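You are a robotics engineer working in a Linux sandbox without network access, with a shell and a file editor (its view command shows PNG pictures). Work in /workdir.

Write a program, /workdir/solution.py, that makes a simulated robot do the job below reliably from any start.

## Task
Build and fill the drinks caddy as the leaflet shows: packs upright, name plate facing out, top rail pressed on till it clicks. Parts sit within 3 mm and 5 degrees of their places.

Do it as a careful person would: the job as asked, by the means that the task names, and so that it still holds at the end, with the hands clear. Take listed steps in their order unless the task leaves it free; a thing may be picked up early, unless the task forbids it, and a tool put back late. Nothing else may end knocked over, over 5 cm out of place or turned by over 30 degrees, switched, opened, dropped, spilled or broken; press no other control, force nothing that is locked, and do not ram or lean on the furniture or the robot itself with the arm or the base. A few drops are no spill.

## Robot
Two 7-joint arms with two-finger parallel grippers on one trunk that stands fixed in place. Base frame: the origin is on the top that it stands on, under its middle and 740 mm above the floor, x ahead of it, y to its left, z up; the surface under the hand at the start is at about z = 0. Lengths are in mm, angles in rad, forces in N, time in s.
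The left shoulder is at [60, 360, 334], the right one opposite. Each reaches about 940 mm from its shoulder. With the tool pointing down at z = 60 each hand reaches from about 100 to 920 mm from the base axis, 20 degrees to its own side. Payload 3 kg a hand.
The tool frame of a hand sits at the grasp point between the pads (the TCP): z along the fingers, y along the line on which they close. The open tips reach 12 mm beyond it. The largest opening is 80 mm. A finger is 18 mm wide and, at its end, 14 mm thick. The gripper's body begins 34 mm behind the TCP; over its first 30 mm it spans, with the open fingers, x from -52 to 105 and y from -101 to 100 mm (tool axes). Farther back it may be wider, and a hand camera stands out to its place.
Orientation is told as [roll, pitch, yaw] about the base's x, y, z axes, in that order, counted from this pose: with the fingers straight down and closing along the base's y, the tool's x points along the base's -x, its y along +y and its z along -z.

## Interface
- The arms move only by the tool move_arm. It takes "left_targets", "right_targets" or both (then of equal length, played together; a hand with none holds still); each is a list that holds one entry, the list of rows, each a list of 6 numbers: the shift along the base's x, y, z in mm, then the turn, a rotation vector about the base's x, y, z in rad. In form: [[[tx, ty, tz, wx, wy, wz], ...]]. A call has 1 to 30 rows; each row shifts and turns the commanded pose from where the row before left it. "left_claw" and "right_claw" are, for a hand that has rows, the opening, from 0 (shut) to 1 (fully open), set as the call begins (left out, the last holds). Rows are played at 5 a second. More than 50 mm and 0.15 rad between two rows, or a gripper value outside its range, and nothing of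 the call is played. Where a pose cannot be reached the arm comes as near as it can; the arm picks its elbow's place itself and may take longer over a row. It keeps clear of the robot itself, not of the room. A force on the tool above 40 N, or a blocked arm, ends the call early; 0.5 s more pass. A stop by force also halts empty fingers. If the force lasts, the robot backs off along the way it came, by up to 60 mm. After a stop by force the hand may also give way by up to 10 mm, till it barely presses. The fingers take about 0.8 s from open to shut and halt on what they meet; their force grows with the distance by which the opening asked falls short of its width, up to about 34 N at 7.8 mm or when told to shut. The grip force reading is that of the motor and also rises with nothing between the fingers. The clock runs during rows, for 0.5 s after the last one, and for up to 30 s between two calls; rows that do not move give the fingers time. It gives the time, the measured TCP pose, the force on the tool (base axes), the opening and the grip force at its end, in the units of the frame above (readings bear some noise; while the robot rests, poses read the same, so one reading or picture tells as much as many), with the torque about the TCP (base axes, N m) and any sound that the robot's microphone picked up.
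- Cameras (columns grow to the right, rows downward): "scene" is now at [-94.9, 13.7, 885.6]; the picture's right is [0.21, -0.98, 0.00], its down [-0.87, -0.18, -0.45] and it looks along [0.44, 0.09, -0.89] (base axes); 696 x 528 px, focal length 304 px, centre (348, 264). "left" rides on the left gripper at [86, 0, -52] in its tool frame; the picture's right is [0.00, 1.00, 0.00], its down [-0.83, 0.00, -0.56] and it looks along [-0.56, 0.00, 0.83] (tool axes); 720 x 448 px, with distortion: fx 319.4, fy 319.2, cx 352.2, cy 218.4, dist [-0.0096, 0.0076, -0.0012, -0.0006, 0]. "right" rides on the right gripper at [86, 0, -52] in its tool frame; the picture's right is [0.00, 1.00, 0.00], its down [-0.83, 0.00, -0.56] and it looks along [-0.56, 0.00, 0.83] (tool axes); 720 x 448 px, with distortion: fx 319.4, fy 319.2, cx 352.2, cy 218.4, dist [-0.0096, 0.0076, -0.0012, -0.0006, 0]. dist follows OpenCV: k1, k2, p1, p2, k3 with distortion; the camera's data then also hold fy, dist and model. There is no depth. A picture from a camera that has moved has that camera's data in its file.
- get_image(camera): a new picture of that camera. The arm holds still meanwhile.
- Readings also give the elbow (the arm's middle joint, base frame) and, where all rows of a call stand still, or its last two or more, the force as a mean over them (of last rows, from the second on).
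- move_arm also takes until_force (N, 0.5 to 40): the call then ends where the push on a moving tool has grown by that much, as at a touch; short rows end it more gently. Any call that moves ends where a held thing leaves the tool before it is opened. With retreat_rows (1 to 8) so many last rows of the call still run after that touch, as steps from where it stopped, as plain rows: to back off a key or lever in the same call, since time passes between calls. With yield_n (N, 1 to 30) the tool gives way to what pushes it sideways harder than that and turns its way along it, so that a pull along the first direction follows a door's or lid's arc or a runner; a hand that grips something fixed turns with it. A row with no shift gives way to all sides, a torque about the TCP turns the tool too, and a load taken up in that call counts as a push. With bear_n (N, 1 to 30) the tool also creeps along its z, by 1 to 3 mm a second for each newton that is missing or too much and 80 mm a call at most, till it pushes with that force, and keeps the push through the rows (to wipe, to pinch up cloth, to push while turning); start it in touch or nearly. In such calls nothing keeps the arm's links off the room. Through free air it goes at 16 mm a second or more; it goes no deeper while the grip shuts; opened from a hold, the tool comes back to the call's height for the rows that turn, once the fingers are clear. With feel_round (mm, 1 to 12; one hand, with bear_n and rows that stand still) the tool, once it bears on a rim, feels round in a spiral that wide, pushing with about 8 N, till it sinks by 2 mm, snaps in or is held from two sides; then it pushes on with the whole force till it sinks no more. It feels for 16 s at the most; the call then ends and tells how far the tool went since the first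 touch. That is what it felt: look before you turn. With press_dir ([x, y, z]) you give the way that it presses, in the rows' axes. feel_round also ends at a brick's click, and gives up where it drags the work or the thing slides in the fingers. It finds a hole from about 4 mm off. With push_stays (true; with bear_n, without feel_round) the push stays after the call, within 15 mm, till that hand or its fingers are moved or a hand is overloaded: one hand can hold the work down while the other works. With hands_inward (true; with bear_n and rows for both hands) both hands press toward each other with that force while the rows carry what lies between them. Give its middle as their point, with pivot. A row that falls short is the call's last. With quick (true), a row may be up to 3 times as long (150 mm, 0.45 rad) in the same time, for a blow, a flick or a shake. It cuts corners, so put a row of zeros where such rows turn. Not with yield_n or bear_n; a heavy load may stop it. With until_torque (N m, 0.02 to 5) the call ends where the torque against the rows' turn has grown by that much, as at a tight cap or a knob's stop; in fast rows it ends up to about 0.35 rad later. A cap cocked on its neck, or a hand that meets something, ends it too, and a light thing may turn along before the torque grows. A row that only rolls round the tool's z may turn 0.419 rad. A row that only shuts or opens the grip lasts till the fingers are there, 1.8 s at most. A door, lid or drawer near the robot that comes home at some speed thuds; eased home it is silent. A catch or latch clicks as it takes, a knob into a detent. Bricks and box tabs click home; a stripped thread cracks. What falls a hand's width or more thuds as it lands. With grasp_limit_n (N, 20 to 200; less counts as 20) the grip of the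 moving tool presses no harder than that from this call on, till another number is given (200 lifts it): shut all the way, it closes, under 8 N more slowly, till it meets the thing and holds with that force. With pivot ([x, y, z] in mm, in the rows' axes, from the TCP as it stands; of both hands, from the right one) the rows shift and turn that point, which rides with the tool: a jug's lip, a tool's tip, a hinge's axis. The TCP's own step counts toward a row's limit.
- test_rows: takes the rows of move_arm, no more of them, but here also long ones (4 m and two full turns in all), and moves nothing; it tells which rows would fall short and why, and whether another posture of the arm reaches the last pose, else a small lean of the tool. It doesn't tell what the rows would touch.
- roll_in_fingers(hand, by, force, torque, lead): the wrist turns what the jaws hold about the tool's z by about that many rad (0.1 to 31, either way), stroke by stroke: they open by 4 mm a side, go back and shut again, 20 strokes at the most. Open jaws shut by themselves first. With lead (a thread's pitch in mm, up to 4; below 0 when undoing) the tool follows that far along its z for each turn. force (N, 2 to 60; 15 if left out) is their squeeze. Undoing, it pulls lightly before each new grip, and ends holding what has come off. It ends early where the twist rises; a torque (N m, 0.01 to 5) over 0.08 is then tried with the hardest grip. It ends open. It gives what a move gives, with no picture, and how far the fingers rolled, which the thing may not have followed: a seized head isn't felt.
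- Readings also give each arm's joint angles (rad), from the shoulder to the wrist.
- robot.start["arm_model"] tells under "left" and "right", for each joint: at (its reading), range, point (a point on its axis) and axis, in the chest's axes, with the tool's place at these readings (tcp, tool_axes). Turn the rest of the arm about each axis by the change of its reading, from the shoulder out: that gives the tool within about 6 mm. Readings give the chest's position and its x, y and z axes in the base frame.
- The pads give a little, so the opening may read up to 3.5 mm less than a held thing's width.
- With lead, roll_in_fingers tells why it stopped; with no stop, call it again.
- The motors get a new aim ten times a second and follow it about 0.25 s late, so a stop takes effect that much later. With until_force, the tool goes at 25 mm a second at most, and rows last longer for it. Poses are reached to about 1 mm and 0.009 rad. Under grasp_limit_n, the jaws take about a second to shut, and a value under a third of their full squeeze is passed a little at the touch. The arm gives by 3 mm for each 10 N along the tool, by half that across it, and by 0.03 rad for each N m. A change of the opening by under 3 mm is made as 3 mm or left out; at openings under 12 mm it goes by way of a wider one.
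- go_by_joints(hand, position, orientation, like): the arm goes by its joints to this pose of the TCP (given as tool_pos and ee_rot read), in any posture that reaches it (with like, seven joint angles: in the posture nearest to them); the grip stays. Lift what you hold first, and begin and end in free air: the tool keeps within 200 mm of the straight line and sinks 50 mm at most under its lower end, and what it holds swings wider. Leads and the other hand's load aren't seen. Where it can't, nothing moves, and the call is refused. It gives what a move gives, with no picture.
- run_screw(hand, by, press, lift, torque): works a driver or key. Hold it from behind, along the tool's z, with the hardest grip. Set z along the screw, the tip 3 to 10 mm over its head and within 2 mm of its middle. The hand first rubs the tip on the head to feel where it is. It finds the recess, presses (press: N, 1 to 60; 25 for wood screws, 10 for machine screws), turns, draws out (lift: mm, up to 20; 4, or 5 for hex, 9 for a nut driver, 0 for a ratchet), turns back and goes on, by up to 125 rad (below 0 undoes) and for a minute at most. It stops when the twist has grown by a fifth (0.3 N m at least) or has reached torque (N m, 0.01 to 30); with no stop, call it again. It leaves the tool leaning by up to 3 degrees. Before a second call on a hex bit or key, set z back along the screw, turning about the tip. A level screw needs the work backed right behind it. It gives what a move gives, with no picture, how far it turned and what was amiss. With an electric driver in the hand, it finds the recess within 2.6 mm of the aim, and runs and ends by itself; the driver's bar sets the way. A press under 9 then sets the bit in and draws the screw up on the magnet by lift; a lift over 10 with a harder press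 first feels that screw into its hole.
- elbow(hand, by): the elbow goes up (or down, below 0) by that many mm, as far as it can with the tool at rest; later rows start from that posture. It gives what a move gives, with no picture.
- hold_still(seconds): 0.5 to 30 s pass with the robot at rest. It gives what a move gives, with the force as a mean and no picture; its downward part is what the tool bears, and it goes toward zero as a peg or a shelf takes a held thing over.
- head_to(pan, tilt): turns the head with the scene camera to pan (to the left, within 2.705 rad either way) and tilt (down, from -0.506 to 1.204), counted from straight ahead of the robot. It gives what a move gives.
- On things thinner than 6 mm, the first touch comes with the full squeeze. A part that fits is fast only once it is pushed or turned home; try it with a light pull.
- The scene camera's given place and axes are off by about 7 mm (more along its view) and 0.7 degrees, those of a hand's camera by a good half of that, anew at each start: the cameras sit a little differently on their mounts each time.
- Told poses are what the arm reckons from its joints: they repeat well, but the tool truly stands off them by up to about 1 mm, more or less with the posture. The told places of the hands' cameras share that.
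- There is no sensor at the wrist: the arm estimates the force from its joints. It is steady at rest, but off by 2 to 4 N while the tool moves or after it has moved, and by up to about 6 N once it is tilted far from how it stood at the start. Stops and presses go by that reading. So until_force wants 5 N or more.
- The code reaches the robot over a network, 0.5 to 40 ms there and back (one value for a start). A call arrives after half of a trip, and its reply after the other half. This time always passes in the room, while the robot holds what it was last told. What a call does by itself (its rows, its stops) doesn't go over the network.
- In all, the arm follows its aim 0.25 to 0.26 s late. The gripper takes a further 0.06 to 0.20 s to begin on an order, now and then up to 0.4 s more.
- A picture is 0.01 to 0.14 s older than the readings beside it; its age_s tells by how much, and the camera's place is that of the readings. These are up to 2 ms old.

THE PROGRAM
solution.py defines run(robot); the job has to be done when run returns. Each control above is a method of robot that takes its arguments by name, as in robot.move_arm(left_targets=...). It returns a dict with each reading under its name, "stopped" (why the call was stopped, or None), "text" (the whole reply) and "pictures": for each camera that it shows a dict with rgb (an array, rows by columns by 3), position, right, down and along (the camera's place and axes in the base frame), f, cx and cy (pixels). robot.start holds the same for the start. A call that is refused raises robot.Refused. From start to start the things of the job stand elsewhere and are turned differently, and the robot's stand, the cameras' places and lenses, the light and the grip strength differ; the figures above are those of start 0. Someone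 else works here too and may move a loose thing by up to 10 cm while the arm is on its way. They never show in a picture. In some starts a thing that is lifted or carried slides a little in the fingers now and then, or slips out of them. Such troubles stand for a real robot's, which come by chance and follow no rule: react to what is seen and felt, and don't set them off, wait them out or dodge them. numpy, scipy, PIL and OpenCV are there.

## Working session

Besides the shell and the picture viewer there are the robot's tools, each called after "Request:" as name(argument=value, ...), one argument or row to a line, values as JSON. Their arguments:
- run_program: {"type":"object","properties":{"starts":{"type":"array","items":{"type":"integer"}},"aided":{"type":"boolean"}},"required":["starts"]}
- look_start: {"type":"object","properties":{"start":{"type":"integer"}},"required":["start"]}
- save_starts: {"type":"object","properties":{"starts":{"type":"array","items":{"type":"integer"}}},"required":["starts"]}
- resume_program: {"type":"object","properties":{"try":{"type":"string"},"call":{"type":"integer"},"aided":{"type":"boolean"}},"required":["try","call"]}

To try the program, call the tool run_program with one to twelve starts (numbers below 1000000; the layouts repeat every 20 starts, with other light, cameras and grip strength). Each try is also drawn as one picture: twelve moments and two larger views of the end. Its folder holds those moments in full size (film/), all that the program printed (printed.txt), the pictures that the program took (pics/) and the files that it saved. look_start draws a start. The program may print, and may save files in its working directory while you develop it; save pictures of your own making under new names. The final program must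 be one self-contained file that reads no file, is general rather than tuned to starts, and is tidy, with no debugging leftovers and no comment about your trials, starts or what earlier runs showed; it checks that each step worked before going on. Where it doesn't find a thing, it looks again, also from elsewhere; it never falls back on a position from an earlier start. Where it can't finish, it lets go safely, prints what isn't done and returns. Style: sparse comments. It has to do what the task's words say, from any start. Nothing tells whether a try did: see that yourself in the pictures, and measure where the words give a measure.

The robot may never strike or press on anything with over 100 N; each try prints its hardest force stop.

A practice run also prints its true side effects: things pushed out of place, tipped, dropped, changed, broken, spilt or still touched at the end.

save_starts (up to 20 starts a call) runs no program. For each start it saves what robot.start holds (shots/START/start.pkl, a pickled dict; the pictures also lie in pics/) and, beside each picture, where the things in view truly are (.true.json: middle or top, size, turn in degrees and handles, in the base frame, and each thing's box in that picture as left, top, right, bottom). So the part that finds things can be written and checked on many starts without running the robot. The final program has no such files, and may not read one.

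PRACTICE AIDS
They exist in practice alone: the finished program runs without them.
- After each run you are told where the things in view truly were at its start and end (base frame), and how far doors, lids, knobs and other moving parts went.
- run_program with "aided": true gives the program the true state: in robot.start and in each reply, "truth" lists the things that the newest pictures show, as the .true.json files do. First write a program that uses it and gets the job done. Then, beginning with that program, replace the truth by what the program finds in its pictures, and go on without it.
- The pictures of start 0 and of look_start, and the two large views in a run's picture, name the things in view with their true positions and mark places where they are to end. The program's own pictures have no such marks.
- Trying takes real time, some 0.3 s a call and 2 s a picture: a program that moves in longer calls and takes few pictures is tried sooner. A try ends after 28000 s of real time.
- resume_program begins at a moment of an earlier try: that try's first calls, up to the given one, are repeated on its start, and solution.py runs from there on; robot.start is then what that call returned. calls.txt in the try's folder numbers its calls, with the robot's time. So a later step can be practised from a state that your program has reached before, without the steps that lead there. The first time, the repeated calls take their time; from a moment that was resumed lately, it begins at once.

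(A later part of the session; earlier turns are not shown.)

```bash
cd /workdir && ls -la . src dev && wc -l src/*.py && cat dev/mk.sh dev/r.sh
```

```text
.:
total 108
drwxr-xr-x 10 agent agent  4096 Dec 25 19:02 .
drwxr-xr-x 22 root  root   4096 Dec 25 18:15 ..
drwxr-xr-x  2 agent agent  4096 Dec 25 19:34 __pycache__
drwxr-xr-x  2 agent agent  4096 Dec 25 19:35 dev
drwxr-xr-x  2 agent agent  4096 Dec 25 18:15 pics
drwxr-xr-x 13 agent agent  4096 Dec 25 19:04 runs
drwxr-xr-x 22 agent agent  4096 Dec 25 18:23 shots
-rw-r--r--  1 agent agent 68442 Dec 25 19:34 solution.py
drwxr-xr-x  2 agent agent  4096 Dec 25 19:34 src
drwxr-xr-x  3 agent agent  4096 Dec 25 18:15 start0
drwxr-xr-x  2 agent agent  4096 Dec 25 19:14 v

dev:
total 120
drwxr-xr-x  2 agent agent 4096 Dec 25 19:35 .
drwxr-xr-x 10 agent agent 4096 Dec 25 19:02 ..
-rw-r--r--  1 agent agent 2104 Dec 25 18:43 cal0.py
-rw-r--r--  1 agent agent 2790 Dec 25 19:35 dry.py
-rw-r--r--  1 agent agent 1440 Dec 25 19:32 ds.py
-rw-r--r--  1 agent agent 1907 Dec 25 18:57 dv.py
-rw-r--r--  1 agent agent  841 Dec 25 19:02 fake.py
-rw-r--r--  1 agent agent 1142 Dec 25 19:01 k1.py
-rw-r--r--  1 agent agent 1671 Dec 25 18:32 kin0.py
-rw-r--r--  1 agent agent 1789 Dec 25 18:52 m1.py
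-rw-r--r--  1 agent agent 2408 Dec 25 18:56 m2.py
-rw-r--r--  1 agent agent 2875 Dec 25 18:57 m3.py
-rw-r--r--  1 agent agent 1461 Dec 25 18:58 m4.py
-rw-r--r--  1 agent agent 2242 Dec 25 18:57 metro.py
-rwxr-xr-x  1 agent agent   98 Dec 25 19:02 mk.sh
-rw-r--r--  1 agent agent 1245 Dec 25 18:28 mont.py
-rw-r--r--  1 agent agent 1040 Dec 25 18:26 mot0.py
-rw-r--r--  1 agent agent 1261 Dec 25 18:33 mot1.py
-rwxr-xr-x  1 agent agent  113 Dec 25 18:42 r.sh
-rw-r--r--  1 agent agent 1598 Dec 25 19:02 run_survey.py
-rw-r--r--  1 agent agent  498 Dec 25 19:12 t1.py
-rw-r--r--  1 agent agent  234 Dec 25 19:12 t2.py
-rw-r--r--  1 agent agent 1025 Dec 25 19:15 t3.py
-rw-r--r--  1 agent agent 1900 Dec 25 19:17 t4.py
-rw-r--r--  1 agent agent 3146 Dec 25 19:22 t5.py
-rw-r--r--  1 agent agent 1589 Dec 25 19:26 t6.py
-rw-r--r--  1 agent agent  689 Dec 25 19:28 t7.py
-rw-r--r--  1 agent agent  677 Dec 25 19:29 t8.py
-rw-r--r--  1 agent agent 1142 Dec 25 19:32 t9.py
-rw-r--r--  1 agent agent 1305 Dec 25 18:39 vis0.py

src:
total 92
drwxr-xr-x  2 agent agent  4096 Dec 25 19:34 .
drwxr-xr-x 10 agent agent  4096 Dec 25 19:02 ..
-rw-r--r--  1 agent agent  5783 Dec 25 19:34 a_geom.py
-rw-r--r--  1 agent agent  5821 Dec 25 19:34 b_parts.py
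-rw-r--r--  1 agent agent 10556 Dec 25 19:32 c_vision.py
-rw-r--r--  1 agent agent  8492 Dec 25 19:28 d_search.py
-rw-r--r--  1 agent agent  6927 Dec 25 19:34 e_arm.py
-rw-r--r--  1 agent agent  4660 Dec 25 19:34 f_cell.py
-rw-r--r--  1 agent agent 10545 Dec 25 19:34 g_scene.py
-rw-r--r--  1 agent agent  7986 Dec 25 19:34 h_handling.py
-rw-r--r--  1 agent agent  7672 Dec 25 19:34 i_job.py
  162 src/a_geom.py
  133 src/b_parts.py
  207 src/c_vision.py
  155 src/d_search.py
  134 src/e_arm.py
   96 src/f_cell.py
  201 src/g_scene.py
  154 src/h_handling.py
  170 src/i_job.py
 1412 total
#!/bin/bash
cd /workdir; cat src/[a-y]_*.py "$@" > solution.py; python3 -m py_compile solution.py
#!/bin/bash
cd /workdir; cat src/[a-y]_*.py dev/dv.py "$@" > /tmp/_r$$.py; python3 /tmp/_r$$.py; rm /tmp/_r$$.py
```

```bash
cd /workdir && cat src/a_geom.py src/b_parts.py
```

```text
"""Builds and fills the drinks caddy: name plate, walls, dividers, packs, top rail."""
import itertools
from collections import namedtuple

import cv2
import numpy as np
from scipy.optimize import linear_sum_assignment
from scipy.spatial.transform import Rotation

PI = np.pi
EX, EY, EZ = np.eye(3)
CORNERS = np.array(list(itertools.product((-1.0, 1.0), repeat=3)))


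class Trouble(Exception):
    """A step did not work."""


# ---------------------------------------------------------------- geometry

def rot(vector):
    return cv2.Rodrigues(np.asarray(vector, float))[0]


def rotvec(matrix):
    return Rotation.from_matrix(matrix).as_rotvec()


def pose(p=(0, 0, 0), R=np.eye(3)):
    T = np.eye(4)
    T[:3, :3], T[:3, 3] = R, p
    return T


def flat(x, y, z, yaw=0.0):
    return pose((x, y, z), rot(EZ * yaw))


def inv(T):
    return pose(-T[:3, :3].T @ T[:3, 3], T[:3, :3].T)


def apply(T, points):
    return np.asarray(points) @ T[:3, :3].T + T[:3, 3]


def shifted(T, by):
    return pose(T[:3, 3] + by, T[:3, :3])


def nudged(T, twist):
    """T shifted and turned about its own origin, in outer axes."""
    return pose(T[:3, 3] + twist[:3], rot(twist[3:]) @ T[:3, :3])


def gap(A, B):
    """The twist that takes A to B."""
    return np.r_[B[:3, 3] - A[:3, 3], rotvec(B[:3, :3] @ A[:3, :3].T)]


def line(A, B, step=45.0, turn=0.13):
    """Evenly spaced poses after A, up to B."""
    twist = gap(A, B)
    count = max(1, int(np.ceil(max(norm(twist[:3]) / step, norm(twist[3:]) / turn))))
    return [nudged(A, twist * (k + 1) / count) for k in range(count)]


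def yaw_of(T):
    return np.arctan2(T[1, 0], T[0, 0])


def wrap(angle):
    return (angle + PI) % (2 * PI) - PI


def norm(v):
    return np.linalg.norm(v, axis=-1)


def around(middle, half):
    return middle - half, middle + half


def box(x, y, z):
    return np.array([x, y, z], float).T


def hidden(eye, points, boxes):
    """Whether a box lies between the eye and each point."""
    ray = (points - eye)[:, None, :]
    ray = np.where(np.abs(ray) < 1e-9, 1e-9, ray)
    a, b = (boxes[:, 0] - eye) / ray, (boxes[:, 1] - eye) / ray
    enter, leave = np.minimum(a, b).max(-1), np.maximum(a, b).min(-1)
    return ((enter < leave) & (leave > 0) & (enter < 1)).any(-1)


def solids(boxes, poses):
    """The boxes at each pose, as rows of middle, half sizes and axes."""
    poses = np.reshape(poses, (-1, 4, 4))
    middle = boxes.mean(1) @ poses[:, :3, :3].transpose(0, 2, 1) + poses[:, None, :3, 3]
    half = np.tile((boxes[:, 1] - boxes[:, 0]) / 2, (len(poses), 1))
    return np.c_[middle.reshape(-1, 3), half, np.repeat(poses[:, :3, :3].reshape(-1, 9), len(boxes), 0)]


def separation(first, second, cap=60.0):
    """The least gap between two sets of solids (below 0: overlap), or cap if it is wider."""
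    axes = second[:, 6:].reshape(-1, 3, 3)
    local = np.einsum("abi,bij->abj", first[:, None, :3] - second[:, :3], axes)
    i, j = np.nonzero((np.abs(local) - second[:, 3:6]).max(-1) - norm(first[:, None, 3:6]) < cap)
    a, b = first[i], second[j]
    back = a[:, 6:].reshape(-1, 3, 3).transpose(0, 2, 1)
    C = back @ axes[j]
    t = back @ (b[:, :3] - a[:, :3])[..., None]
    A, ha, hb = np.abs(C), a[:, 3:6, None], b[:, None, 3:6]
    p, q = [1, 2, 0], [2, 0, 1]
    faces = np.maximum(np.abs(t[..., 0]) - ha[..., 0] - (A * hb).sum(2),
                       np.abs((C * t).sum(1)) - hb[:, 0] - (A * ha).sum(1))
    crossed = (np.abs(t[:, q] * C[:, p] - t[:, p] * C[:, q]) - ha[:, p] * A[:, q] - ha[:, q] * A[:, p]
               - hb[..., p] * A[..., q] - hb[..., q] * A[..., p])
    crossed = np.where(A < 0.999, crossed / np.sqrt(np.maximum(1 - C ** 2, 1e-6)), -np.inf)
    return np.maximum(faces.max(1), crossed.max((1, 2))).min(initial=cap)


class Shape:
    """Solid boxes and the edges that show in a picture, in a part's own axes."""

    def __init__(self, boxes):
        self.boxes = np.array(boxes, float)
        self.lo, self.hi = self.boxes[:, 0].min(0), self.boxes[:, 1].max(0)
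        self.edges, self.posts = np.zeros((0, 13)), []

    def edge(self, a, b, face, other, bright=0):
        """An edge between two faces; bright is 1 where `face` is the brighter side, -1 where darker."""
        a, b = np.array(a, float), np.array(b, float)
        cuts = np.linspace(a, b, int(np.ceil(norm(b - a) / 12)) + 1)
        rows = [np.r_[p, q, face, other, bright] for p, q in zip(cuts, cuts[1:])]
        self.edges = np.vstack([self.edges, rows])

    def rim(self, x, y, z, up=1, hole=False, bright=0, trim=0.8):
        """The four edges round a level rectangle."""
        out = -1 if hole else 1
        for i, s in enumerate((-out, out)):
            self.edge((x[0] + trim, y[i], z), (x[1] - trim, y[i], z), up * EZ, s * EY, bright)
            self.edge((x[i], y[0] + trim, z), (x[i], y[1] - trim, z), up * EZ, s * EX, bright)

    def uprights(self, x, y, z, notch=False):
        for (i, sx), (j, sy) in itertools.product(enumerate((-1, 1)), repeat=2):
            self.edge((x[i], y[j], z[0]), (x[i], y[j], z[1]), sy * EY, (-sx if notch else sx) * EX)

    def outline(self, eye):
        """The edges, and the flanks of the dark round posts as seen from eye."""
        rows = [self.edges]
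        for x, radius, z0, z1 in self.posts:
            toward = np.r_[eye[0] - x, eye[1], 0]
            near = min(radius / norm(toward), 0.9)
            toward /= norm(toward)
            cuts = np.linspace(z0, z1, int((z1 - z0) / 12) + 2)
            for side in (-1, 1):
                out = toward * near + side * np.cross(EZ, toward) * np.sqrt(1 - near ** 2)
                p = x * EX + radius * out
                rows.append([np.r_[p + a * EZ, p + b * EZ, toward, out, -1] for a, b in zip(cuts, cuts[1:])])
        return np.vstack(rows)


# ---------------------------------------------------------------- parts (mm; x along the part, z up from its foot)

TRAY_TOP, BASE_TOP, GROOVE_FLOOR, WALL_TOP = 10.0, 18.0, 10.0, 64.0
SIDE_Y, PLATE_Y, ROW_Y = 41.0, -61.0, 23.0
NOTCH_X = (-112.0, -56.0, 0.0, 56.0, 112.0)
CELL_X = (-84.0, -28.0, 28.0, 84.0)
PEG_X, PEG_HEIGHT, NOTCH_DEPTH, NOTCH_HALF = 84.0, 14.0, 23.2, 3.6
BACK_ROW = ("berry", "coffee", "chai", "malt")
FRONT_ROW = ("orange", "cocoa", "lemon", "mint")
TINTS = {"berry": (0.34, 0.26), "coffee": (0.10, -0.17), "chai": (0.81, -0.23), "malt": (-0.20, 0.25),
         "orange": (0.49, -0.87), "cocoa": (0.41, -0.37), "lemon": (0.17, -1.14), "mint": (-0.29, -0.47)}


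def slot_shape():
    shape = Shape([box((-138, 138), (-70, 70), (0, BASE_TOP))])
    shape.rim(around(0, 45.5), around(PLATE_Y, 2.65), BASE_TOP, hole=True, bright=1)
    return shape


def base_shape():
    shape = slot_shape()
    shape.rim((-138, 138), (-70, 70), BASE_TOP)
    for y, half in ((-SIDE_Y, 3.75), (0, 8.75), (SIDE_Y, 3.75)):
        shape.rim(around(0, 127.75), around(y, half), BASE_TOP, hole=True, bright=1)
    return shape


def leaflet_shape():
    shape = Shape([box((-210, 210), (0, 4), (0, 297))])
    for side in (-1, 1):
        shape.edge((210 * side, 0, 3), (210 * side, 0, 294), -EY, side * EX, bright=1)
    shape.edge((-208, 0, 297), (208, 0, 297), -EY, EZ, bright=1)
    shape.edge((-208, 0, 0), (208, 0, 0), -EY, -EZ)
    return shape


def block_shape(length, thickness, height):
    x, y = around(0, length / 2), around(0, thickness / 2)
    shape = Shape([box(x, y, (0, height))])
    shape.rim(x, y, height)
    shape.rim(x, y, 0, up=-1)
    shape.uprights(x, y, (1, height - 1))
    return shape


def wall_shape(thickness, pegs=()):
    y, top = around(0, thickness / 2), WALL_TOP - GROOVE_FLOOR
    floor = top - NOTCH_DEPTH
    ends = [-127] + [x + s * NOTCH_HALF for x in NOTCH_X for s in (-1, 1)] + [127]
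    teeth = list(zip(ends[::2], ends[1::2]))
    shape = Shape([box((-127, 127), y, (0, floor))] + [box(x, y, (floor, top)) for x in teeth]
                  + [box(around(x, 4), (-4, 4), (top, top + PEG_HEIGHT)) for x in pegs])
    for x in teeth:
        shape.rim((x[0] + 0.6, x[1] - 0.6), y, top)
    for x in NOTCH_X:
        shape.uprights(around(x, NOTCH_HALF), y, (floor + 1, top - 2), notch=True)
        for side in y:
            shape.edge((x - 3, side, floor), (x + 3, side, floor), EZ, np.sign(side) * EY)
    shape.uprights((-127, 127), y, (9, top - 2))
    shape.posts = [(x, 3.95, top + 2, top + PEG_HEIGHT - 2) for x in pegs]
    return shape


def divider_shape():
    y, top = (-3, 3), WALL_TOP - BASE_TOP
    notches = [around(-SIDE_Y, NOTCH_HALF), around(0, 5 + NOTCH_HALF), around(SIDE_Y, NOTCH_HALF)]
    ends = [-53, *np.ravel(notches), 53]
    shape = Shape([box((-53, 53), y, (NOTCH_DEPTH, top))]
                  + [box(x, y, (0, NOTCH_DEPTH)) for x in zip(ends[::2], ends[1::2])])
    shape.rim((-53, 53), y, top)
    shape.uprights((-53, 53), y, (1, top - 1))
    for x in notches:
        shape.uprights(x, y, (10, NOTCH_DEPTH - 1), notch=True)
        for side in y:
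            shape.edge((x[0] + 1, side, NOTCH_DEPTH), (x[1] - 1, side, NOTCH_DEPTH), -EZ, np.sign(side) * EY)
    return shape


def rail_shape():
    x, y, z = around(0, 93.4), around(0, 7.6), (58.0, 72.4)
    shape = Shape([box(x, y, z)] + [box(around(s * PEG_X, 6), (-6, 6), (0, z[0])) for s in (-1, 1)])
    shape.rim(x, y, z[1], trim=2)
    shape.rim(x, y, z[0], up=-1, trim=2)
    shape.uprights(x, y, (z[0] + 2, z[1] - 2))
    for s in (-1, 1):
        shape.posts.append((s * PEG_X, 7.9, 3, z[0] - 3))
        for angle in np.arange(8) * PI / 4:
            out = rot(EZ * angle) @ EX
            middle, half = s * PEG_X * EX + 7.7 * out, 2.2 * np.cross(EZ, out)
            shape.edge(middle - half, middle + half, -EZ, out)
    return shape


BASE, SIDE, MIDDLE = base_shape(), wall_shape(6), wall_shape(16, (-PEG_X, PEG_X))
DIVIDER, RAIL = divider_shape(), rail_shape()
PLATE, PACK, SLOT, LEAFLET = block_shape(90, 4, 34), block_shape(46, 26, 82), slot_shape(), leaflet_shape()
TRAY = Shape([box((-141, 141), (-141, 141), (0, TRAY_TOP))])
RESTS = (np.eye(3), rot(EX * PI / 2), rot(EY * PI / 2))
ABOUT_FACE, HEAD_DOWN = flat(0, 0, 0, PI), pose((0, 0, 82), rot(EY * PI))
LEAFLET_LEAN, LEAFLET_X = np.radians(30), 492.0

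# The hand in the tool's axes: palm, body, camera, the box opposite it, wrist.
HAND = np.array([box((-20, 20), (-101, 101), (-58, -34)), box((-31, 31), (-103, 103), (-105, -58)),
                 box((20, 106), (-18, 18), (-95, -36)), box((-53, -20), (-20, 20), (-90, -34)),
                 box((-52, 52), (-52, 52), (-165, -105)), box((-70, 70), (-70, 70), (-290, -165))])

# The room: table, back wall, shelf, the robot's two columns and its camera mast.
ROOM = np.array([box((-200, 900), (-1200, 1200), (-100, 0)), box((728, 900), (-1200, 1200), (0, 900)),
                 box((425, 900), (-1200, 1200), (640, 900)), box((-100, 60), (-60, 60), (0, 900)),
                 box((-100, 118), (305, 415), (0, 400)), box((-100, 118), (-415, -305), (0, 400))])


def finger_boxes(width):
    """Both fingers in the tool's axes, as stacked boxes."""
    steps = ((12, 2, 0, 15), (2, -7, 0, 18), (-7, -20, 7, 23), (-20, -40, 10, 27))
    return np.array([box((-10, 10), sorted((s * (width / 2 + inner), s * (width / 2 + outer))), (z1, z0))
                     for s in (-1, 1) for z0, z1, inner, outer in steps])


def hand(poses, width):
    return solids(np.vstack([HAND, finger_boxes(width)]), poses)


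class Thing:
    def __init__(self, name, shape, T):
        self.name, self.shape, self.T = name, shape, T
        self.home, self.lost = None, False

    @property
    def middle(self):
        return apply(self.T, (self.shape.lo + self.shape.hi) / 2)
```

```bash
cd /workdir && cat src/e_arm.py src/f_cell.py
```

```text
# ---------------------------------------------------------------- arms

DOWN = np.diag([-1.0, 1.0, -1.0])
STILL = [0.0] * 6


def pointing(yaw, tilt=0.0):
    """Tool axes; a tilt above 0 leans the wrist away from the camera's side."""
    return rot(EZ * yaw) @ rot(EY * tilt) @ DOWN


class Arm:
    def __init__(self, robot, side):
        self.robot, self.side = robot, side
        start, model = robot.start, robot.start["arm_model"][side]
        chest = pose(start["chest position"], np.array(start["chest axes"]).T)
        self.zero, self.limits = np.array(model["at"]), np.array(model["range"])
        self.points, self.axes = apply(chest, model["point"]), np.array(model["axis"]) @ chest[:3, :3].T
        self.axes /= norm(self.axes)[:, None]
        self.zero_tool = chest @ pose(model["tcp"], np.array(model["tool_axes"]).T)
        self.shoulder = self.points[0]
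        self.clicks = 0
        self.read(start)
        self.aim, self.opening = self.T, self.width
        self.mount = inv(self.T) @ camera_pose(start["pictures"][side])
        self.mount_error, self.doubt = np.eye(4), 6.0
        self.held = self.grasp = self.span = None

    def read(self, reply):
        side = self.side
        self.T = pose(reply[side + "_tool_pos"], Rotation.from_euler("xyz", reply[side + "_ee_rot"]).as_matrix() @ DOWN)
        self.q, self.width = np.array(reply[side + "_joint angles"]), reply[side + "_width"]
        self.force, self.stopped, self.text = np.array(reply[side + "_force"]), reply["stopped"], reply["text"]
        self.clicks += "click" in self.text

    def forward(self, q):
        """Tool poses, and each joint's point and axis, for rows of joint angles."""
        R, t = np.tile(np.eye(3), (len(q), 1, 1)), np.zeros((len(q), 3))
        points, axes = np.empty((2, len(q), 7, 3))
        for i in range(7):
            points[:, i], axes[:, i] = R @ self.points[i] + t, R @ self.axes[i]
            R = R @ Rotation.from_rotvec(np.outer(q[:, i] - self.zero[i], self.axes[i])).as_matrix()
            t = points[:, i] - R @ self.points[i]
        T = np.tile(np.eye(4), (len(q), 1, 1))
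        T[:, :3, :3], T[:, :3, 3] = R, t
        return T @ self.zero_tool, points, axes

    def postures(self, targets):
        """Joint angles with the elbow straight up for each tool pose, and how awkward each is (over 10: out of reach)."""
        targets = np.reshape(targets, (-1, 4, 4))
        wrist = targets[:, :3, 3] - 210 * targets[:, :3, 2] - self.shoulder
        q = np.tile([0.0, 0.35, 0.0, 2.0, 0.0, 0.8, 0.0], (len(targets), 1))
        q[:, 0] = np.arctan2(wrist[:, 1], wrist[:, 0]) * self.axes[0, 2]
        turn = self.forward(q)[0][:, :3, :3].transpose(0, 2, 1) @ targets[:, :3, :3]
        q[:, 6] = np.arctan2(turn[:, 1, 0] - turn[:, 0, 1], turn[:, 0, 0] + turn[:, 1, 1])
        q[:, 6] *= np.sign(self.axes[6] @ self.zero_tool[:3, 2])
        for _ in range(25):
            T, points, axes = self.forward(q)
            error = np.c_[(targets[:, :3, 3] - T[:, :3, 3]) / 300,
                          rotvec(targets[:, :3, :3] @ T[:, :3, :3].transpose(0, 2, 1))]
            J = np.concatenate([np.cross(axes, T[:, None, :3, 3] - points) / 300, axes], 2)
            J[:, 2] = 0
            step = (J @ np.linalg.solve(J.transpose(0, 2, 1) @ J + 1e-3 * np.eye(6), error[..., None]))[..., 0]
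            q += step / np.maximum(1, np.abs(step).max(1, keepdims=True) / 0.35)
            if np.abs(step).max() < 1e-5:
                break
        middle = self.limits.mean(1)
        q = middle + wrap(q - middle)
        slack = np.c_[q - self.limits[:, 0], self.limits[:, 1] - q, (q[:, 3] - 0.55) / 2,
                      norm(np.cross(axes[:, 4], axes[:, 6])) - 0.05]
        cost = (np.maximum(1 - slack / 0.45, 0) ** 2).sum(1) * 4 + 0.2 * q[:, 4] ** 2
        return q, np.where((slack.min(1) < 0.05) | (norm(error) > 2e-3), 100, cost)

    def rows(self, rows, opening=None, **options):
        """Plays rows of shifts and turns; tells whether something stopped them."""
        if opening is not None:
            self.opening = min(opening, 80)
            options[self.side + "_claw"] = float(self.opening / 80)
        for first in range(0, len(rows), 30):
            part = [[float(value) for value in row] for row in rows[first:first + 30]]
            self.read(self.robot.move_arm(**{self.side + "_targets": [part]}, **options))
            for row in part:
                self.aim = nudged(self.aim, np.array(row))
            if self.stopped:
                self.aim = self.T
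            if self.held and self.width < self.span - min(4, 0.7 * self.span):
                thing, self.held = self.held, None
                thing.T, thing.lost = self.T @ inv(self.grasp), True
                raise Trouble("it slipped out of the fingers")
            if self.stopped:
                return True
        return False

    def follow(self, poses, opening=None, rest=0, **options):
        rows = [gap(a, b) for a, b in zip([self.aim, *poses], poses)]
        return self.rows(rows + [STILL] * rest, opening, **options)

    def shift(self, by, step=45.0, opening=None, rest=0, **options):
        return self.follow(line(self.aim, shifted(self.aim, by), step), opening, rest, **options)

    def arrived(self, T):
        error = gap(self.T, T)
        return norm(error[:3]) < 5 and norm(error[3:]) < 0.04

    def sweep(self, poses):
        """Rows' poses through the given ones, along the paths that turning the joints evenly gives."""
        q, cost = self.postures(poses)
        if cost[1:].max() > 10:
            return None
        if cost[0] > 10:
            q[0] = self.q
        reached, path = self.forward(q)[0], []
        for k in range(1, len(q)):
            share = np.linspace(0, 1, 41)
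            dense = self.forward(q[k - 1] + np.outer(share, q[k] - q[k - 1]))[0]
            steps = np.maximum(norm(np.diff(dense[:, :3, 3], axis=0)) / 44,
                               norm(rotvec(dense[1:, :3, :3] @ dense[:-1, :3, :3].transpose(0, 2, 1))) / 0.135)
            length = np.r_[0, np.cumsum(steps)]
            share = np.interp(np.linspace(0, length[-1], int(length[-1]) + 2)[1:], length, share)
            share[-1] = 1
            before, after = gap(reached[k - 1], poses[k - 1]), gap(reached[k], poses[k])
            way = self.forward(q[k - 1] + np.outer(share, q[k] - q[k - 1]))[0]
            path += [nudged(T, before + s * (after - before)) for T, s in zip(way, share)]
        return [T for a, b in zip([poses[0], *path], path) for T in line(a, b, 49, 0.148)]

    def viewpoint(self, at, distance, yaw, tilt):
        """The tool pose that aims the camera at a point."""
        R = pointing(yaw, tilt)
        return pose(np.asarray(at, float) - R @ (distance * self.mount[:3, 2] + self.mount[:3, 3]), R)

    def look(self):
        return View(self.robot.get_image(camera=self.side)["pictures"][self.side], self)


# ---------------------------------------------------------------- moving about the table

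class Cell:
    """The two arms, what is known to stand round them, and safe ways between poses."""

    def __init__(self, robot):
        self.robot = robot
        self.arms = {side: Arm(robot, side) for side in ("left", "right")}
        self.things, self.parked = [], set()
        unknown = Shape([box((100, 600), (-520, 660), (0, 105))])
        envelope = Shape([box((-330, 330), (-2, 2), (0, 300))])
        self.outlines = [Thing("parts", unknown, np.eye(4)), Thing("leaflet", envelope, leaning(LEAFLET_X, 180))]

    def obstacles(self, skip=(), floor=True):
        rows = [solids(thing.shape.boxes, thing.T) for thing in self.things + self.outlines
                if thing not in skip and not thing.lost]
        return np.vstack([solids(ROOM if floor else ROOM[1:], np.eye(4))] + rows)

    def clearance(self, arm, poses):
        """The least gap that the hand and its load leave at these tool poses."""
        moving = [hand(poses, arm.width), hand(poses, arm.opening)]
        if arm.held:
            moving.append(solids(arm.held.shape.boxes, np.array(poses) @ inv(arm.grasp)))
        return separation(np.vstack(moving), self.obstacles([arm.held]))

    def route(self, arm, target):
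        """The shortest of a few ways to the target that keeps clear of everything."""
        start, best = arm.aim, (-np.inf, None)
        wanted = min(25, self.clearance(arm, [start]) - 1, self.clearance(arm, [target]) - 1)

        def raised(T, z):
            return shifted(T, EZ * max(z - T[2, 3], 0))

        def ready(T):
            out = T[:2, 3] - arm.shoulder[:2]
            reach = np.clip(norm(out), 380, 520 if T[0, 3] < 400 else 400)
            return pose(np.r_[arm.shoulder[:2] + out * reach / norm(out), 290], pointing(np.arctan2(-T[0, 1], T[1, 1])))

        ways = [[]] + [[raised(start, z), raised(target, z)] for z in (150, 190, 230, 280)]
        ways += [[ready(start), raised(target, 230)], [raised(start, 230), ready(target)], [ready(start), ready(target)]]
        ways += [[raised(start, start[2, 3] + 50), *way, raised(target, target[2, 3] + 50)] for way in ways[-3:]]
        for way in ways:
            way = [T for T in way if min(norm(T - start).max(), norm(T - target).max()) > 1e-6]
            path = arm.sweep([start, *way, target])
            if path is not None:
                dense = [T for a, b in zip([start, *path], path) for T in line(a, b, 20, 0.08)]
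                room = self.clearance(arm, dense)
                if room >= wanted:
                    return path
                best = max(best, (room, path), key=lambda item: item[0])
        if best[0] < min(3, wanted - 2):
            raise Trouble("the %s hand has no clear way" % arm.side)
        return best[1]

    def travel(self, arm, target, opening=None):
        for other in self.arms.values():
            if other is not arm and other.side not in self.parked:
                self.park(other)
        self.parked.discard(arm.side)
        self.go(arm, target, opening, 2)

    def go(self, arm, target, opening=None, rest=0):
        arm.opening = arm.opening if opening is None else opening
        arm.follow(self.route(arm, target), opening, rest)
        if not arm.arrived(target):
            raise Trouble("the %s hand fell short" % arm.side)

    def park(self, arm):
        outward = np.sign(arm.shoulder[1])
        self.go(arm, pose(arm.shoulder * (1, 1, 0) + (300, 290 * outward, 290), pointing(0.3 * outward)))
        self.parked.add(arm.side)

    def view(self, arm, T):
        self.travel(arm, T, None if arm.held else 80)
        return arm.look()

    def usable(self, arm, poses, margin=25.0, awkward=3.0):
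        """Those of the poses that the arm reaches with room to spare, the easiest first."""
        cost = arm.postures(poses)[1]
        return [poses[k] for k in np.argsort(cost) if cost[k] < awkward and self.clearance(arm, [poses[k]]) > margin]

    def varied(self, arm, poses, count):
        """A few usable poses that differ most in their axes, in an order that is quick to visit."""
        poses = self.usable(arm, poses)
        chosen = poses[:1]
        while len(chosen) < min(count, len(poses)):
            chosen.append(max(poses, key=lambda T: min(norm(gap(T, other)[3:]) for other in chosen)))
        rolls = arm.postures(chosen)[0][:, 6] if chosen else []
        chosen = [chosen[k] for k in np.argsort(rolls)]
        return chosen[::-1] if chosen and arm.q[6] > np.mean(rolls) else chosen


def leaning(x, y):
    return flat(x, y, 5, -PI / 2) @ pose(R=rot(-EX * LEAFLET_LEAN))
```

```bash
cd /workdir && cat src/c_vision.py src/d_search.py
```

```text
# ---------------------------------------------------------------- fitting shapes to pictures

PIXEL_NOISE = 0.7
POSE_NOISE = np.array([0.4, 0.4, 0.4, 0.001, 0.001, 0.001])
MOUNT_NOISE = np.array([3, 3, 4, 0.007, 0.007, 0.007])
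RESTING = np.array([8, 8, 0.7, 0.003, 0.003, 0.1])
ANYHOW = np.array([8, 8, 6, 0.1, 0.1, 0.1])
GROW = np.array([[-1.0], [1.0]])


def camera_pose(picture):
    axes = np.array([picture[k] for k in ("right", "down", "along")]).T
    return pose(picture["position"], Rotation.from_matrix(axes).as_matrix())


class View:
    """One picture of a hand camera, with the tool's pose when it was taken."""

    def __init__(self, picture, arm):
        self.arm, self.rgb = arm, picture["rgb"].astype(np.float32)
        self.told = camera_pose(picture)
        self.tool = self.told @ inv(arm.mount)
        self.f = np.array([picture["f"], picture.get("fy", picture["f"])])
        self.centre = np.array([picture["cx"], picture["cy"]])
        self.dist = np.array(picture.get("dist", np.zeros(5)), float)
        self.size = np.array(self.rgb.shape[1::-1])
        self.free = np.zeros(self.rgb.shape[:2], np.uint8)
        self.free[4:-4, 4:-4] = 1
        for low, high in finger_boxes(arm.width) + GROW * (1.5 + arm.doubt):
            corners = self.project(apply(self.tool, np.where(CORNERS > 0, high, low)))
            cv2.fillConvexPoly(self.free, cv2.convexHull(corners.astype(np.int32)), 0)

    @property
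    def camera(self):
        return self.told @ self.arm.mount_error

    def project(self, points):
        c = apply(inv(self.camera), points)
        z = np.maximum(c[..., 2], 1.0)
        x, y = c[..., 0] / z, c[..., 1] / z
        r = np.minimum(x * x + y * y, 3.0)
        k1, k2, p1, p2 = self.dist[:4]
        g = 1 + r * (k1 + r * k2)
        uv = np.stack([x * g + 2 * p1 * x * y + p2 * (r + 2 * x * x),
                       y * g + 2 * p2 * x * y + p1 * (r + 2 * y * y)], -1)
        return np.where(c[..., 2:] > 10, uv * self.f + self.centre, -1e3)

    def sample(self, uv, image=None):
        image = self.rgb if image is None else image
        grid = uv.reshape(len(uv), -1, 2).astype(np.float32)
        out = cv2.remap(image, grid, None, cv2.INTER_LINEAR, borderMode=cv2.BORDER_REPLICATE)
        return out.reshape(uv.shape[:-1] + image.shape[2:])

    def sees(self, points, screens=()):
        """Which points lie in the picture and behind neither the fingers nor a (shape, pose) of screens."""
        ok = self.sample(self.project(points), self.free) > 0
        for shape, T in screens:
            back = inv(T)
            ok[ok] = ~hidden(apply(back, self.camera[:3, 3]), apply(back, points[ok]), shape.boxes - GROW * 0.6)
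        return ok


class Edges:
    """Contrast profiles across the visible edges of a shape, in one view."""
    STEP = 0.5

    def __init__(self, view, shape, T, reach, screens=()):
        R, camera = T[:3, :3], view.camera
        e = shape.outline(apply(inv(T), camera[:3, 3]))
        a, b = apply(T, e[:, :3]), apply(T, e[:, 3:6])
        ray = camera[:3, 3] - (a + b) / 2
        ray /= norm(ray)[:, None]
        facing = np.stack([(ray * (e[:, k:k + 3] @ R.T)).sum(1) for k in (6, 9)], 1)
        along = view.project(b) - view.project(a)
        ok = (facing.max(1) > 0.05) & (norm(along) > 2.5)
        ok &= view.sees(np.vstack([a, b]), [(shape, T), *screens]).reshape(2, -1).all(0)
        self.view, self.index, self.count = view, np.flatnonzero(ok), ok.sum()
        if not self.count:
            return
        e, a, b, along, facing = e[ok], a[ok], b[ok], along[ok], facing[ok]
        self.points, self.weight = (a + b) / 2, np.minimum(norm(along), 20) / 20
        runs = np.abs(e[:, 3:6] - e[:, :3]).argmax(1)
        totals = np.bincount(runs, self.weight)
        self.share = self.weight * np.minimum(np.sqrt(totals.max() / totals[runs]), 4)
        normal = along[:, ::-1] * (1, -1) / norm(along)[:, None]
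        c = apply(inv(camera), self.points)
        slope = normal * view.f / c[:, 2:]
        self.slope = np.c_[slope, -(slope * c[:, :2]).sum(1) / c[:, 2]] @ camera[:3, :3].T

        self.half = int(reach / self.STEP) + 2
        offsets = np.arange(-self.half - 2, self.half + 3) * self.STEP
        spots = view.project(a[:, None] + (b - a)[:, None] * np.linspace(0.05, 0.95, 9)[:, None])
        colour = view.sample(spots[:, :, None] + normal[:, None, None] * offsets[:, None]).mean(1)
        change = (colour[:, 4:] + colour[:, 3:-1] - colour[:, 1:-3] - colour[:, :-4]) / 3
        change /= colour.mean(2, keepdims=True).mean(1, keepdims=True) + 12
        grey = change.mean(2)
        tint = norm(change - grey[..., None])
        inward = -np.sign((self.slope * (e[:, 9:12] @ R.T)).sum(1))
        sign = (e[:, 12] * inward * (facing[:, 0] > 0.05))[:, None]
        grey = np.where(sign == 0, grey, np.maximum(grey * sign, 0))
        self.contrast = np.hypot(grey, np.where(sign == 0, 1.0, 0.5) * tint)
        self.response = self.contrast ** 2 / (self.contrast ** 2 + 0.04 ** 2)
        self.crest = self.response * (self.contrast / (cv2.dilate(self.contrast, np.ones((1, 9))) + 1e-6)) ** 2

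    def jacobian(self, origin):
        return np.c_[self.slope, np.cross(self.points - origin, self.slope)]

    def score(self, origin, twists, slack):
        """Summed edge evidence, within slack pixels, with the shape moved by each twist."""
        crest = cv2.GaussianBlur(cv2.dilate(self.crest, np.ones((1, 2 * int(slack) + 1))), (0, 1), slack + 0.3)
        k = np.rint(twists @ self.jacobian(origin).T / self.STEP).astype(int)
        return crest[np.arange(self.count), np.clip(k + self.half, 0, 2 * self.half)] @ self.share

    def match(self, spread):
        """Offset in pixels to the likeliest contrast peak of each edge, and that peak's response."""
        c = self.contrast
        at = np.arange(1 - self.half, self.half) * self.STEP
        peak = (c[:, 1:-1] >= c[:, :-2]) & (c[:, 1:-1] > c[:, 2:])
        merit = peak * np.sqrt(c[:, 1:-1]) * np.exp(-0.5 * (at / spread) ** 2)
        k, rows = merit.argmax(1), np.arange(self.count)
        lo, mid, hi = c[rows, k], c[rows, k + 1], c[rows, k + 2]
        fine = np.clip(0.5 * (lo - hi) / np.minimum(lo - 2 * mid + hi, -1e-9), -0.5, 0.5)
        return at[k] + fine * self.STEP, self.response[rows, k + 1] * peak[rows, k]

    def equations(self, origin, spread, loose=True):
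        """Normal equations for the shape's twist about origin; loose allows for the error of the told pose."""
        offset, response = self.match(spread)
        w = self.weight * response * np.maximum(1 - (offset / (2 * spread)) ** 2, 0) ** 2 / PIXEL_NOISE ** 2
        J = self.jacobian(origin)
        H, g = J.T @ (J * w[:, None]), J.T @ (w * offset)
        keep = np.eye(6) - loose * H @ np.linalg.inv(H + np.diag(POSE_NOISE ** -2.0))
        return keep @ H, keep @ g


def edges_in(views, shape, T, reach, screens=()):
    return [edges for edges in (Edges(view, shape, T, reach, screens) for view in views) if edges.count > 2]


def support(views, shape, T, screens=()):
    """The share of the shape's visible edges that the pictures bear out."""
    found = edges_in(views, shape, T, 3, screens)
    total = sum((e.crest[:, e.half - 1:e.half + 2].max(1) * e.share).sum() for e in found)
    return total / (sum(e.share.sum() for e in found) + 1.5)


def snap(views, shape, T, spans, screens=(), axes=np.eye(3)):
    """T moved to where the edges agree best, within spans (a twist's six limits, in axes)."""
    spans, turn = np.array(spans, float), np.kron(np.eye(2), axes)
    found = edges_in(views, shape, T, 0, screens)
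    if not found:
        return T
    pace = np.abs(np.vstack([edges.jacobian(T[:3, 3]) for edges in found]) @ turn)
    found = edges_in(views, shape, T, np.percentile(pace @ spans, 90) + 3, screens)
    pace = np.percentile(pace, 95, axis=0)
    slack = 0.8
    while np.prod(2 * np.ceil(spans * pace / slack) + 1) > 4000:
        slack *= 1.15
    counts = np.ceil(spans * pace / slack)
    cell, best = spans / np.maximum(counts, 1), np.zeros((1, 6))
    while True:
        grid = np.stack(np.meshgrid(*[np.arange(-n, n + 1) for n in counts]), -1).reshape(-1, 6)
        twists = np.unique((best[:, None] + grid * cell).reshape(-1, 6).round(6), axis=0)
        score = sum(edges.score(T[:3, 3], twists @ turn.T, slack) for edges in found)
        score *= 1 - 0.04 * norm(twists / (spans + 1e-9)) ** 2
        best = twists[np.argsort(-score)[:max(8, 2000 // 3 ** np.count_nonzero(spans))]]
        if slack < 1:
            return nudged(T, turn @ best[0])
        slack, cell, counts = slack / 2, cell / 2, np.minimum(counts, 1)


def fit(views, shape, T, sigmas=RESTING, screens=(), spreads=(2, 1.3, 1), prior=None, axes=np.eye(3)):
    """The pose that suits the edges best; sigmas (in axes) tell how far it may lie from the prior."""
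    prior = T if prior is None else prior
    turn = np.kron(np.eye(2), axes)
    stiffness = turn @ np.diag(np.asarray(sigmas) ** -2.0) @ turn.T
    for spread in spreads:
        H, g = stiffness.copy(), stiffness @ gap(T, prior)
        for edges in edges_in(views, shape, T, 2 * spread + 1, screens):
            h, pull = edges.equations(T[:3, 3], spread)
            H, g = H + h, g + pull
        T = nudged(T, np.linalg.solve(H, g))
    return T


def calibrate(arm, views, thing):
    """Finds how the hand's camera truly sits, together with the pose of a resting thing."""
    shape, prior = thing.shape, thing.T
    stiffness = np.r_[MOUNT_NOISE, RESTING] ** -2.0
    for spans in ((16, 16, 12, 0, 0, 0.04), (7, 7, 5, 0, 0, 0.02), (4, 4, 3, 0, 0, 0.01), None, None, None):
        H, g = np.diag(stiffness), stiffness * np.r_[gap(arm.mount_error, np.eye(4)), gap(thing.T, prior)]
        for view in views:
            T = thing.T
            if spans:
                T = fit([view], shape, snap([view], shape, T, spans), (5, 5, 5, 0.01, 0.01, 0.02))
            if support([view], shape, T) < 0.45:
                continue
            h, pull = Edges(view, shape, T, 3).equations(T[:3, 3], 1)
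            R, arm_of_turn = view.camera[:3, :3], T[:3, 3] - view.camera[:3, 3]
            A = np.c_[-np.kron(np.eye(2), R), np.eye(6)]
            A[:3, 3:6] = -np.cross(R.T, arm_of_turn).T
            H, g = H + A.T @ h @ A, g + A.T @ (pull + h @ gap(thing.T, T))
        step = np.linalg.solve(H, g)
        arm.mount_error = arm.mount_error @ pose(step[:3], rot(step[3:6]))
        thing.T = nudged(thing.T, step[6:])
    return np.sqrt(np.diag(np.linalg.inv(H)))[:6]


# ---------------------------------------------------------------- searching the pictures

class Level:
    """What the views agree to see in one level plane: edge strength by direction, on a grid."""
    DIRECTIONS = 24

    def __init__(self, views, z, region, step, blur=3):
        self.views, self.z, self.step = views, z, step
        self.xs, self.ys = (np.arange(lo, hi, step) for lo, hi in region)
        grid = np.stack(np.meshgrid(self.xs, self.ys, [z], indexing="ij"), -1)[:, :, 0]
        self.pixels = [view.project(grid).astype(np.float32) for view in views]
        self.seen = [cv2.erode(view.sample(uv, view.free), np.ones((3, 3))) for view, uv in zip(views, self.pixels)]
        self.strength = np.zeros((self.DIRECTIONS,) + grid.shape[:2], np.float32)
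        angles = np.arange(self.DIRECTIONS) * 2 * PI / self.DIRECTIONS
        for view, uv, seen in zip(views, self.pixels, self.seen):
            image = cv2.GaussianBlur(np.log(view.sample(uv) + 12), (0, 0), 0.7)
            gx, gy = (cv2.Sobel(image, cv2.CV_32F, *order) / 8 for order in ((0, 1), (1, 0)))
            xx, xy, yy = (cv2.blur((a * b).mean(2), (2, 2)) for a, b in ((gx, gx), (gx, gy), (gy, gy)))
            energy = xx + yy
            scale = seen / (0.5 * energy + 0.5 * cv2.dilate(energy, np.ones((3, 3))) + 0.03 ** 2)
            for k, angle in enumerate(angles):
                lined = ((yy - xx) * float(np.cos(angle)) - 2 * xy * float(np.sin(angle))) * scale
                self.strength[k] += cv2.dilate(np.maximum(lined, 0) ** 2, np.ones((blur, blur)))
        self.count = np.sum(self.seen, 0, dtype=np.float32) + 0.7
        self.strength /= self.count

    def mean(self, images):
        return sum(v.sample(uv, image) * seen[..., None]
                   for v, uv, seen, image in zip(self.views, self.pixels, self.seen, images)) / self.count[..., None]

    def match(self, lines, yaws):
        """For each grid point, how well an outline (rows of middle and direction) fits there at best, and its yaw."""
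        lengthwise = np.abs(lines[:, 2 + np.abs(lines[:, 2:]).sum(0).argmax()]) > 0.5
        weights = np.where(lengthwise, 0.7 / lengthwise.sum(), 0.3 / (~lengthwise).sum()).astype(np.float32)
        pad = int(norm(lines[:, :2]).max() / self.step) + 2
        padded = np.pad(self.strength, ((0, 0), (pad, pad), (pad, pad)))
        rows, columns = self.count.shape
        best, turned = np.zeros((2, rows, columns), np.float32)
        for yaw in yaws:
            R = rot(EZ * yaw)[:2, :2]
            offsets = np.rint(lines[:, :2] @ R.T / self.step).astype(int) + pad
            kinds = np.rint((np.arctan2(lines[:, 3], lines[:, 2]) + yaw) / PI * self.DIRECTIONS).astype(int)
            score = np.zeros_like(best)
            for (i, j), k, weight in zip(offsets, kinds % self.DIRECTIONS, weights):
                score += weight * padded[k, i:i + rows, j:j + columns]
            turned[score > best] = yaw
            best = np.maximum(best, score)
        return best, turned

    def peaks(self, score, turned, count, apart):
        size = 2 * int(apart / self.step) + 1
        i, j = np.nonzero((score >= cv2.dilate(score, np.ones((size, size)))) & (score > 0))
        order = np.argsort(-score[i, j])[:count]
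        return [(score[a, b], flat(self.xs[a], self.ys[b], self.z, turned[a, b])) for a, b in zip(i[order], j[order])]


def top_outline(shape, R=np.eye(3)):
    """For a shape resting with axes R: the edges of its upper face, and the heights of that face and of its foot."""
    a, b = shape.edges[:, :3] @ R.T, shape.edges[:, 3:6] @ R.T
    middle = (shape.lo + shape.hi) / 2 @ R.T
    level = np.abs(a[:, 2] - b[:, 2]) < 0.1
    top = a[level, 2].max()
    upper = level & (a[:, 2] > top - 0.5)
    lines = np.c_[((a + b) / 2 - middle)[upper, :2], ((b - a) / norm(b - a)[:, None])[upper, :2]]
    return lines, pose((-middle[0], -middle[1], -top), R), top - (np.array([shape.lo, shape.hi]) @ R[2]).min()


def candidates(views, shape, floor, region, count, R=np.eye(3), step=1.5, yaws=(0, PI), blur=3):
    """Poses where the shape may rest on the floor height, the likeliest first."""
    lines, below, height = top_outline(shape, R)
    reach = norm(lines[:, :2]).max()
    level = Level(views, floor + height, np.array(region) + (-reach, reach), step, blur)
    score, turned = level.match(lines[::len(lines) // 80 + 1], np.arange(*yaws, blur * step / reach))
    return [T @ below for _, T in level.peaks(score, turned, count, 4)]


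def overlaps(shape, T, others, by=2.0):
    return any(separation(solids(shape.boxes, T), solids(other.boxes, at), 1) < -by for other, at in others)


def polish(views, shape, T, screens, may_lean):
    """The pose near T that the pictures bear out best, after its support."""
    T = fit(views, shape, snap(views, shape, T, (3, 3, 1.5, 0, 0, 0.02), screens), RESTING, screens)
    score = support(views, shape, T, screens)
    if may_lean and score > 0.35:
        turn = 18 / np.max(shape.hi - shape.lo)
        leant = fit(views, shape, snap(views, shape, T, (3, 3, 3, turn, turn, turn), screens), ANYHOW, screens)
        if support(views, shape, leant, screens) > score + 0.05:
            return support(views, shape, leant, screens), leant
    return score, T


def search(views, shape, region, count, floors, rests, screens):
    """Up to count poses where the pictures show the shape, apart from the screens and each other, after their supports."""
    rough = [fit(views, shape, T, spreads=(3, 2, 1.3, 1)) for floor in floors for R in rests
             for T in candidates(views, shape, floor, region, count + 5, R)]
    solid = [screen for screen in screens if screen[0] is not BASE]
    kept = []
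    for T in sorted(rough, key=lambda T: -support(views, shape, T)):
        if len(kept) < count and not overlaps(shape, T, solid + kept):
            kept.append((shape, T))
    found = [polish(views, shape, T, [*screens, *kept[:k], *kept[k + 1:]], len(rests) > 1) for k, (_, T) in enumerate(kept)]
    found.sort(key=lambda item: -item[0])
    return [(score, T) for k, (score, T) in enumerate(found)
            if not overlaps(shape, T, [*screens, *((shape, better) for _, better in found[:k])], 3)]


def patches(views, shape, T, axis, side, screens):
    """One face of a block as each view shows it: colours at about 2 mm, which of them are seen, and how squarely."""
    half = (shape.hi - shape.lo) / 2
    spans = [np.linspace(2 - h, h - 2, int(h)) for h in np.delete(half, axis)]
    grid = np.insert(np.stack(np.meshgrid(*spans, indexing="ij"), -1), axis, side * half[axis], -1)
    points = apply(T, grid + shape.lo + half)
    for view in views:
        ray = view.camera[:3, 3] - points.mean((0, 1))
        facing = side * ray @ T[:3, axis] / norm(ray)
        if facing > 0.25:
            seen = view.sees(points.reshape(-1, 3), screens).reshape(points.shape[:2])
            if seen.mean() > 0.3:
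                yield view.sample(view.project(points)), seen, facing


def tint_of(views, T, screens):
    """A pack's colour, as the logarithms of red and of blue over green."""
    total, weight = np.zeros(2), 1e-6
    for axis, side in itertools.product(range(3), (-1, 1)):
        for rgb, seen, facing in patches(views, PACK, T, axis, side, screens):
            w = facing ** 2 * np.sqrt(seen.sum())
            total += w * np.median(np.log((rgb[seen][:, [0, 2]] + 5) / (rgb[seen][:, 1:2] + 5)), 0)
            weight += w
    return total / weight


def uprightness(views, T, screens):
    """Above 0 where the cup that is printed on a pack's wide faces lies in the half that T takes for the lower."""
    votes = []
    for side in (-1, 1):
        for rgb, seen, facing in patches(views, PACK, T, 1, side, screens):
            if seen[3:-3, 14:27].mean() > 0.9:
                grey = np.log(rgb.mean(2) + 8)
                ink = np.abs(grey[9:14].mean(0) - (grey[:2].mean(0) + grey[-2:].mean(0)) / 2)
                lower, upper = ink[13:18].mean(), ink[-18:-13].mean()
                votes.append(facing * (lower - upper) / (lower + upper + 0.1))
    return sum(votes)


def lettering(views, T, side, screens):
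    """How strongly one face of the name plate is printed, or None if no view shows it."""
    marks = []
    for rgb, seen, _ in patches(views, PLATE, T, 1, side, screens):
        if seen[5:-5, 6:13].mean() > 0.8:
            marks.append(np.abs(np.diff(np.log(rgb.mean(2) + 8), axis=0))[5:-5, 6:13].mean())
    return max(marks, default=None)
```

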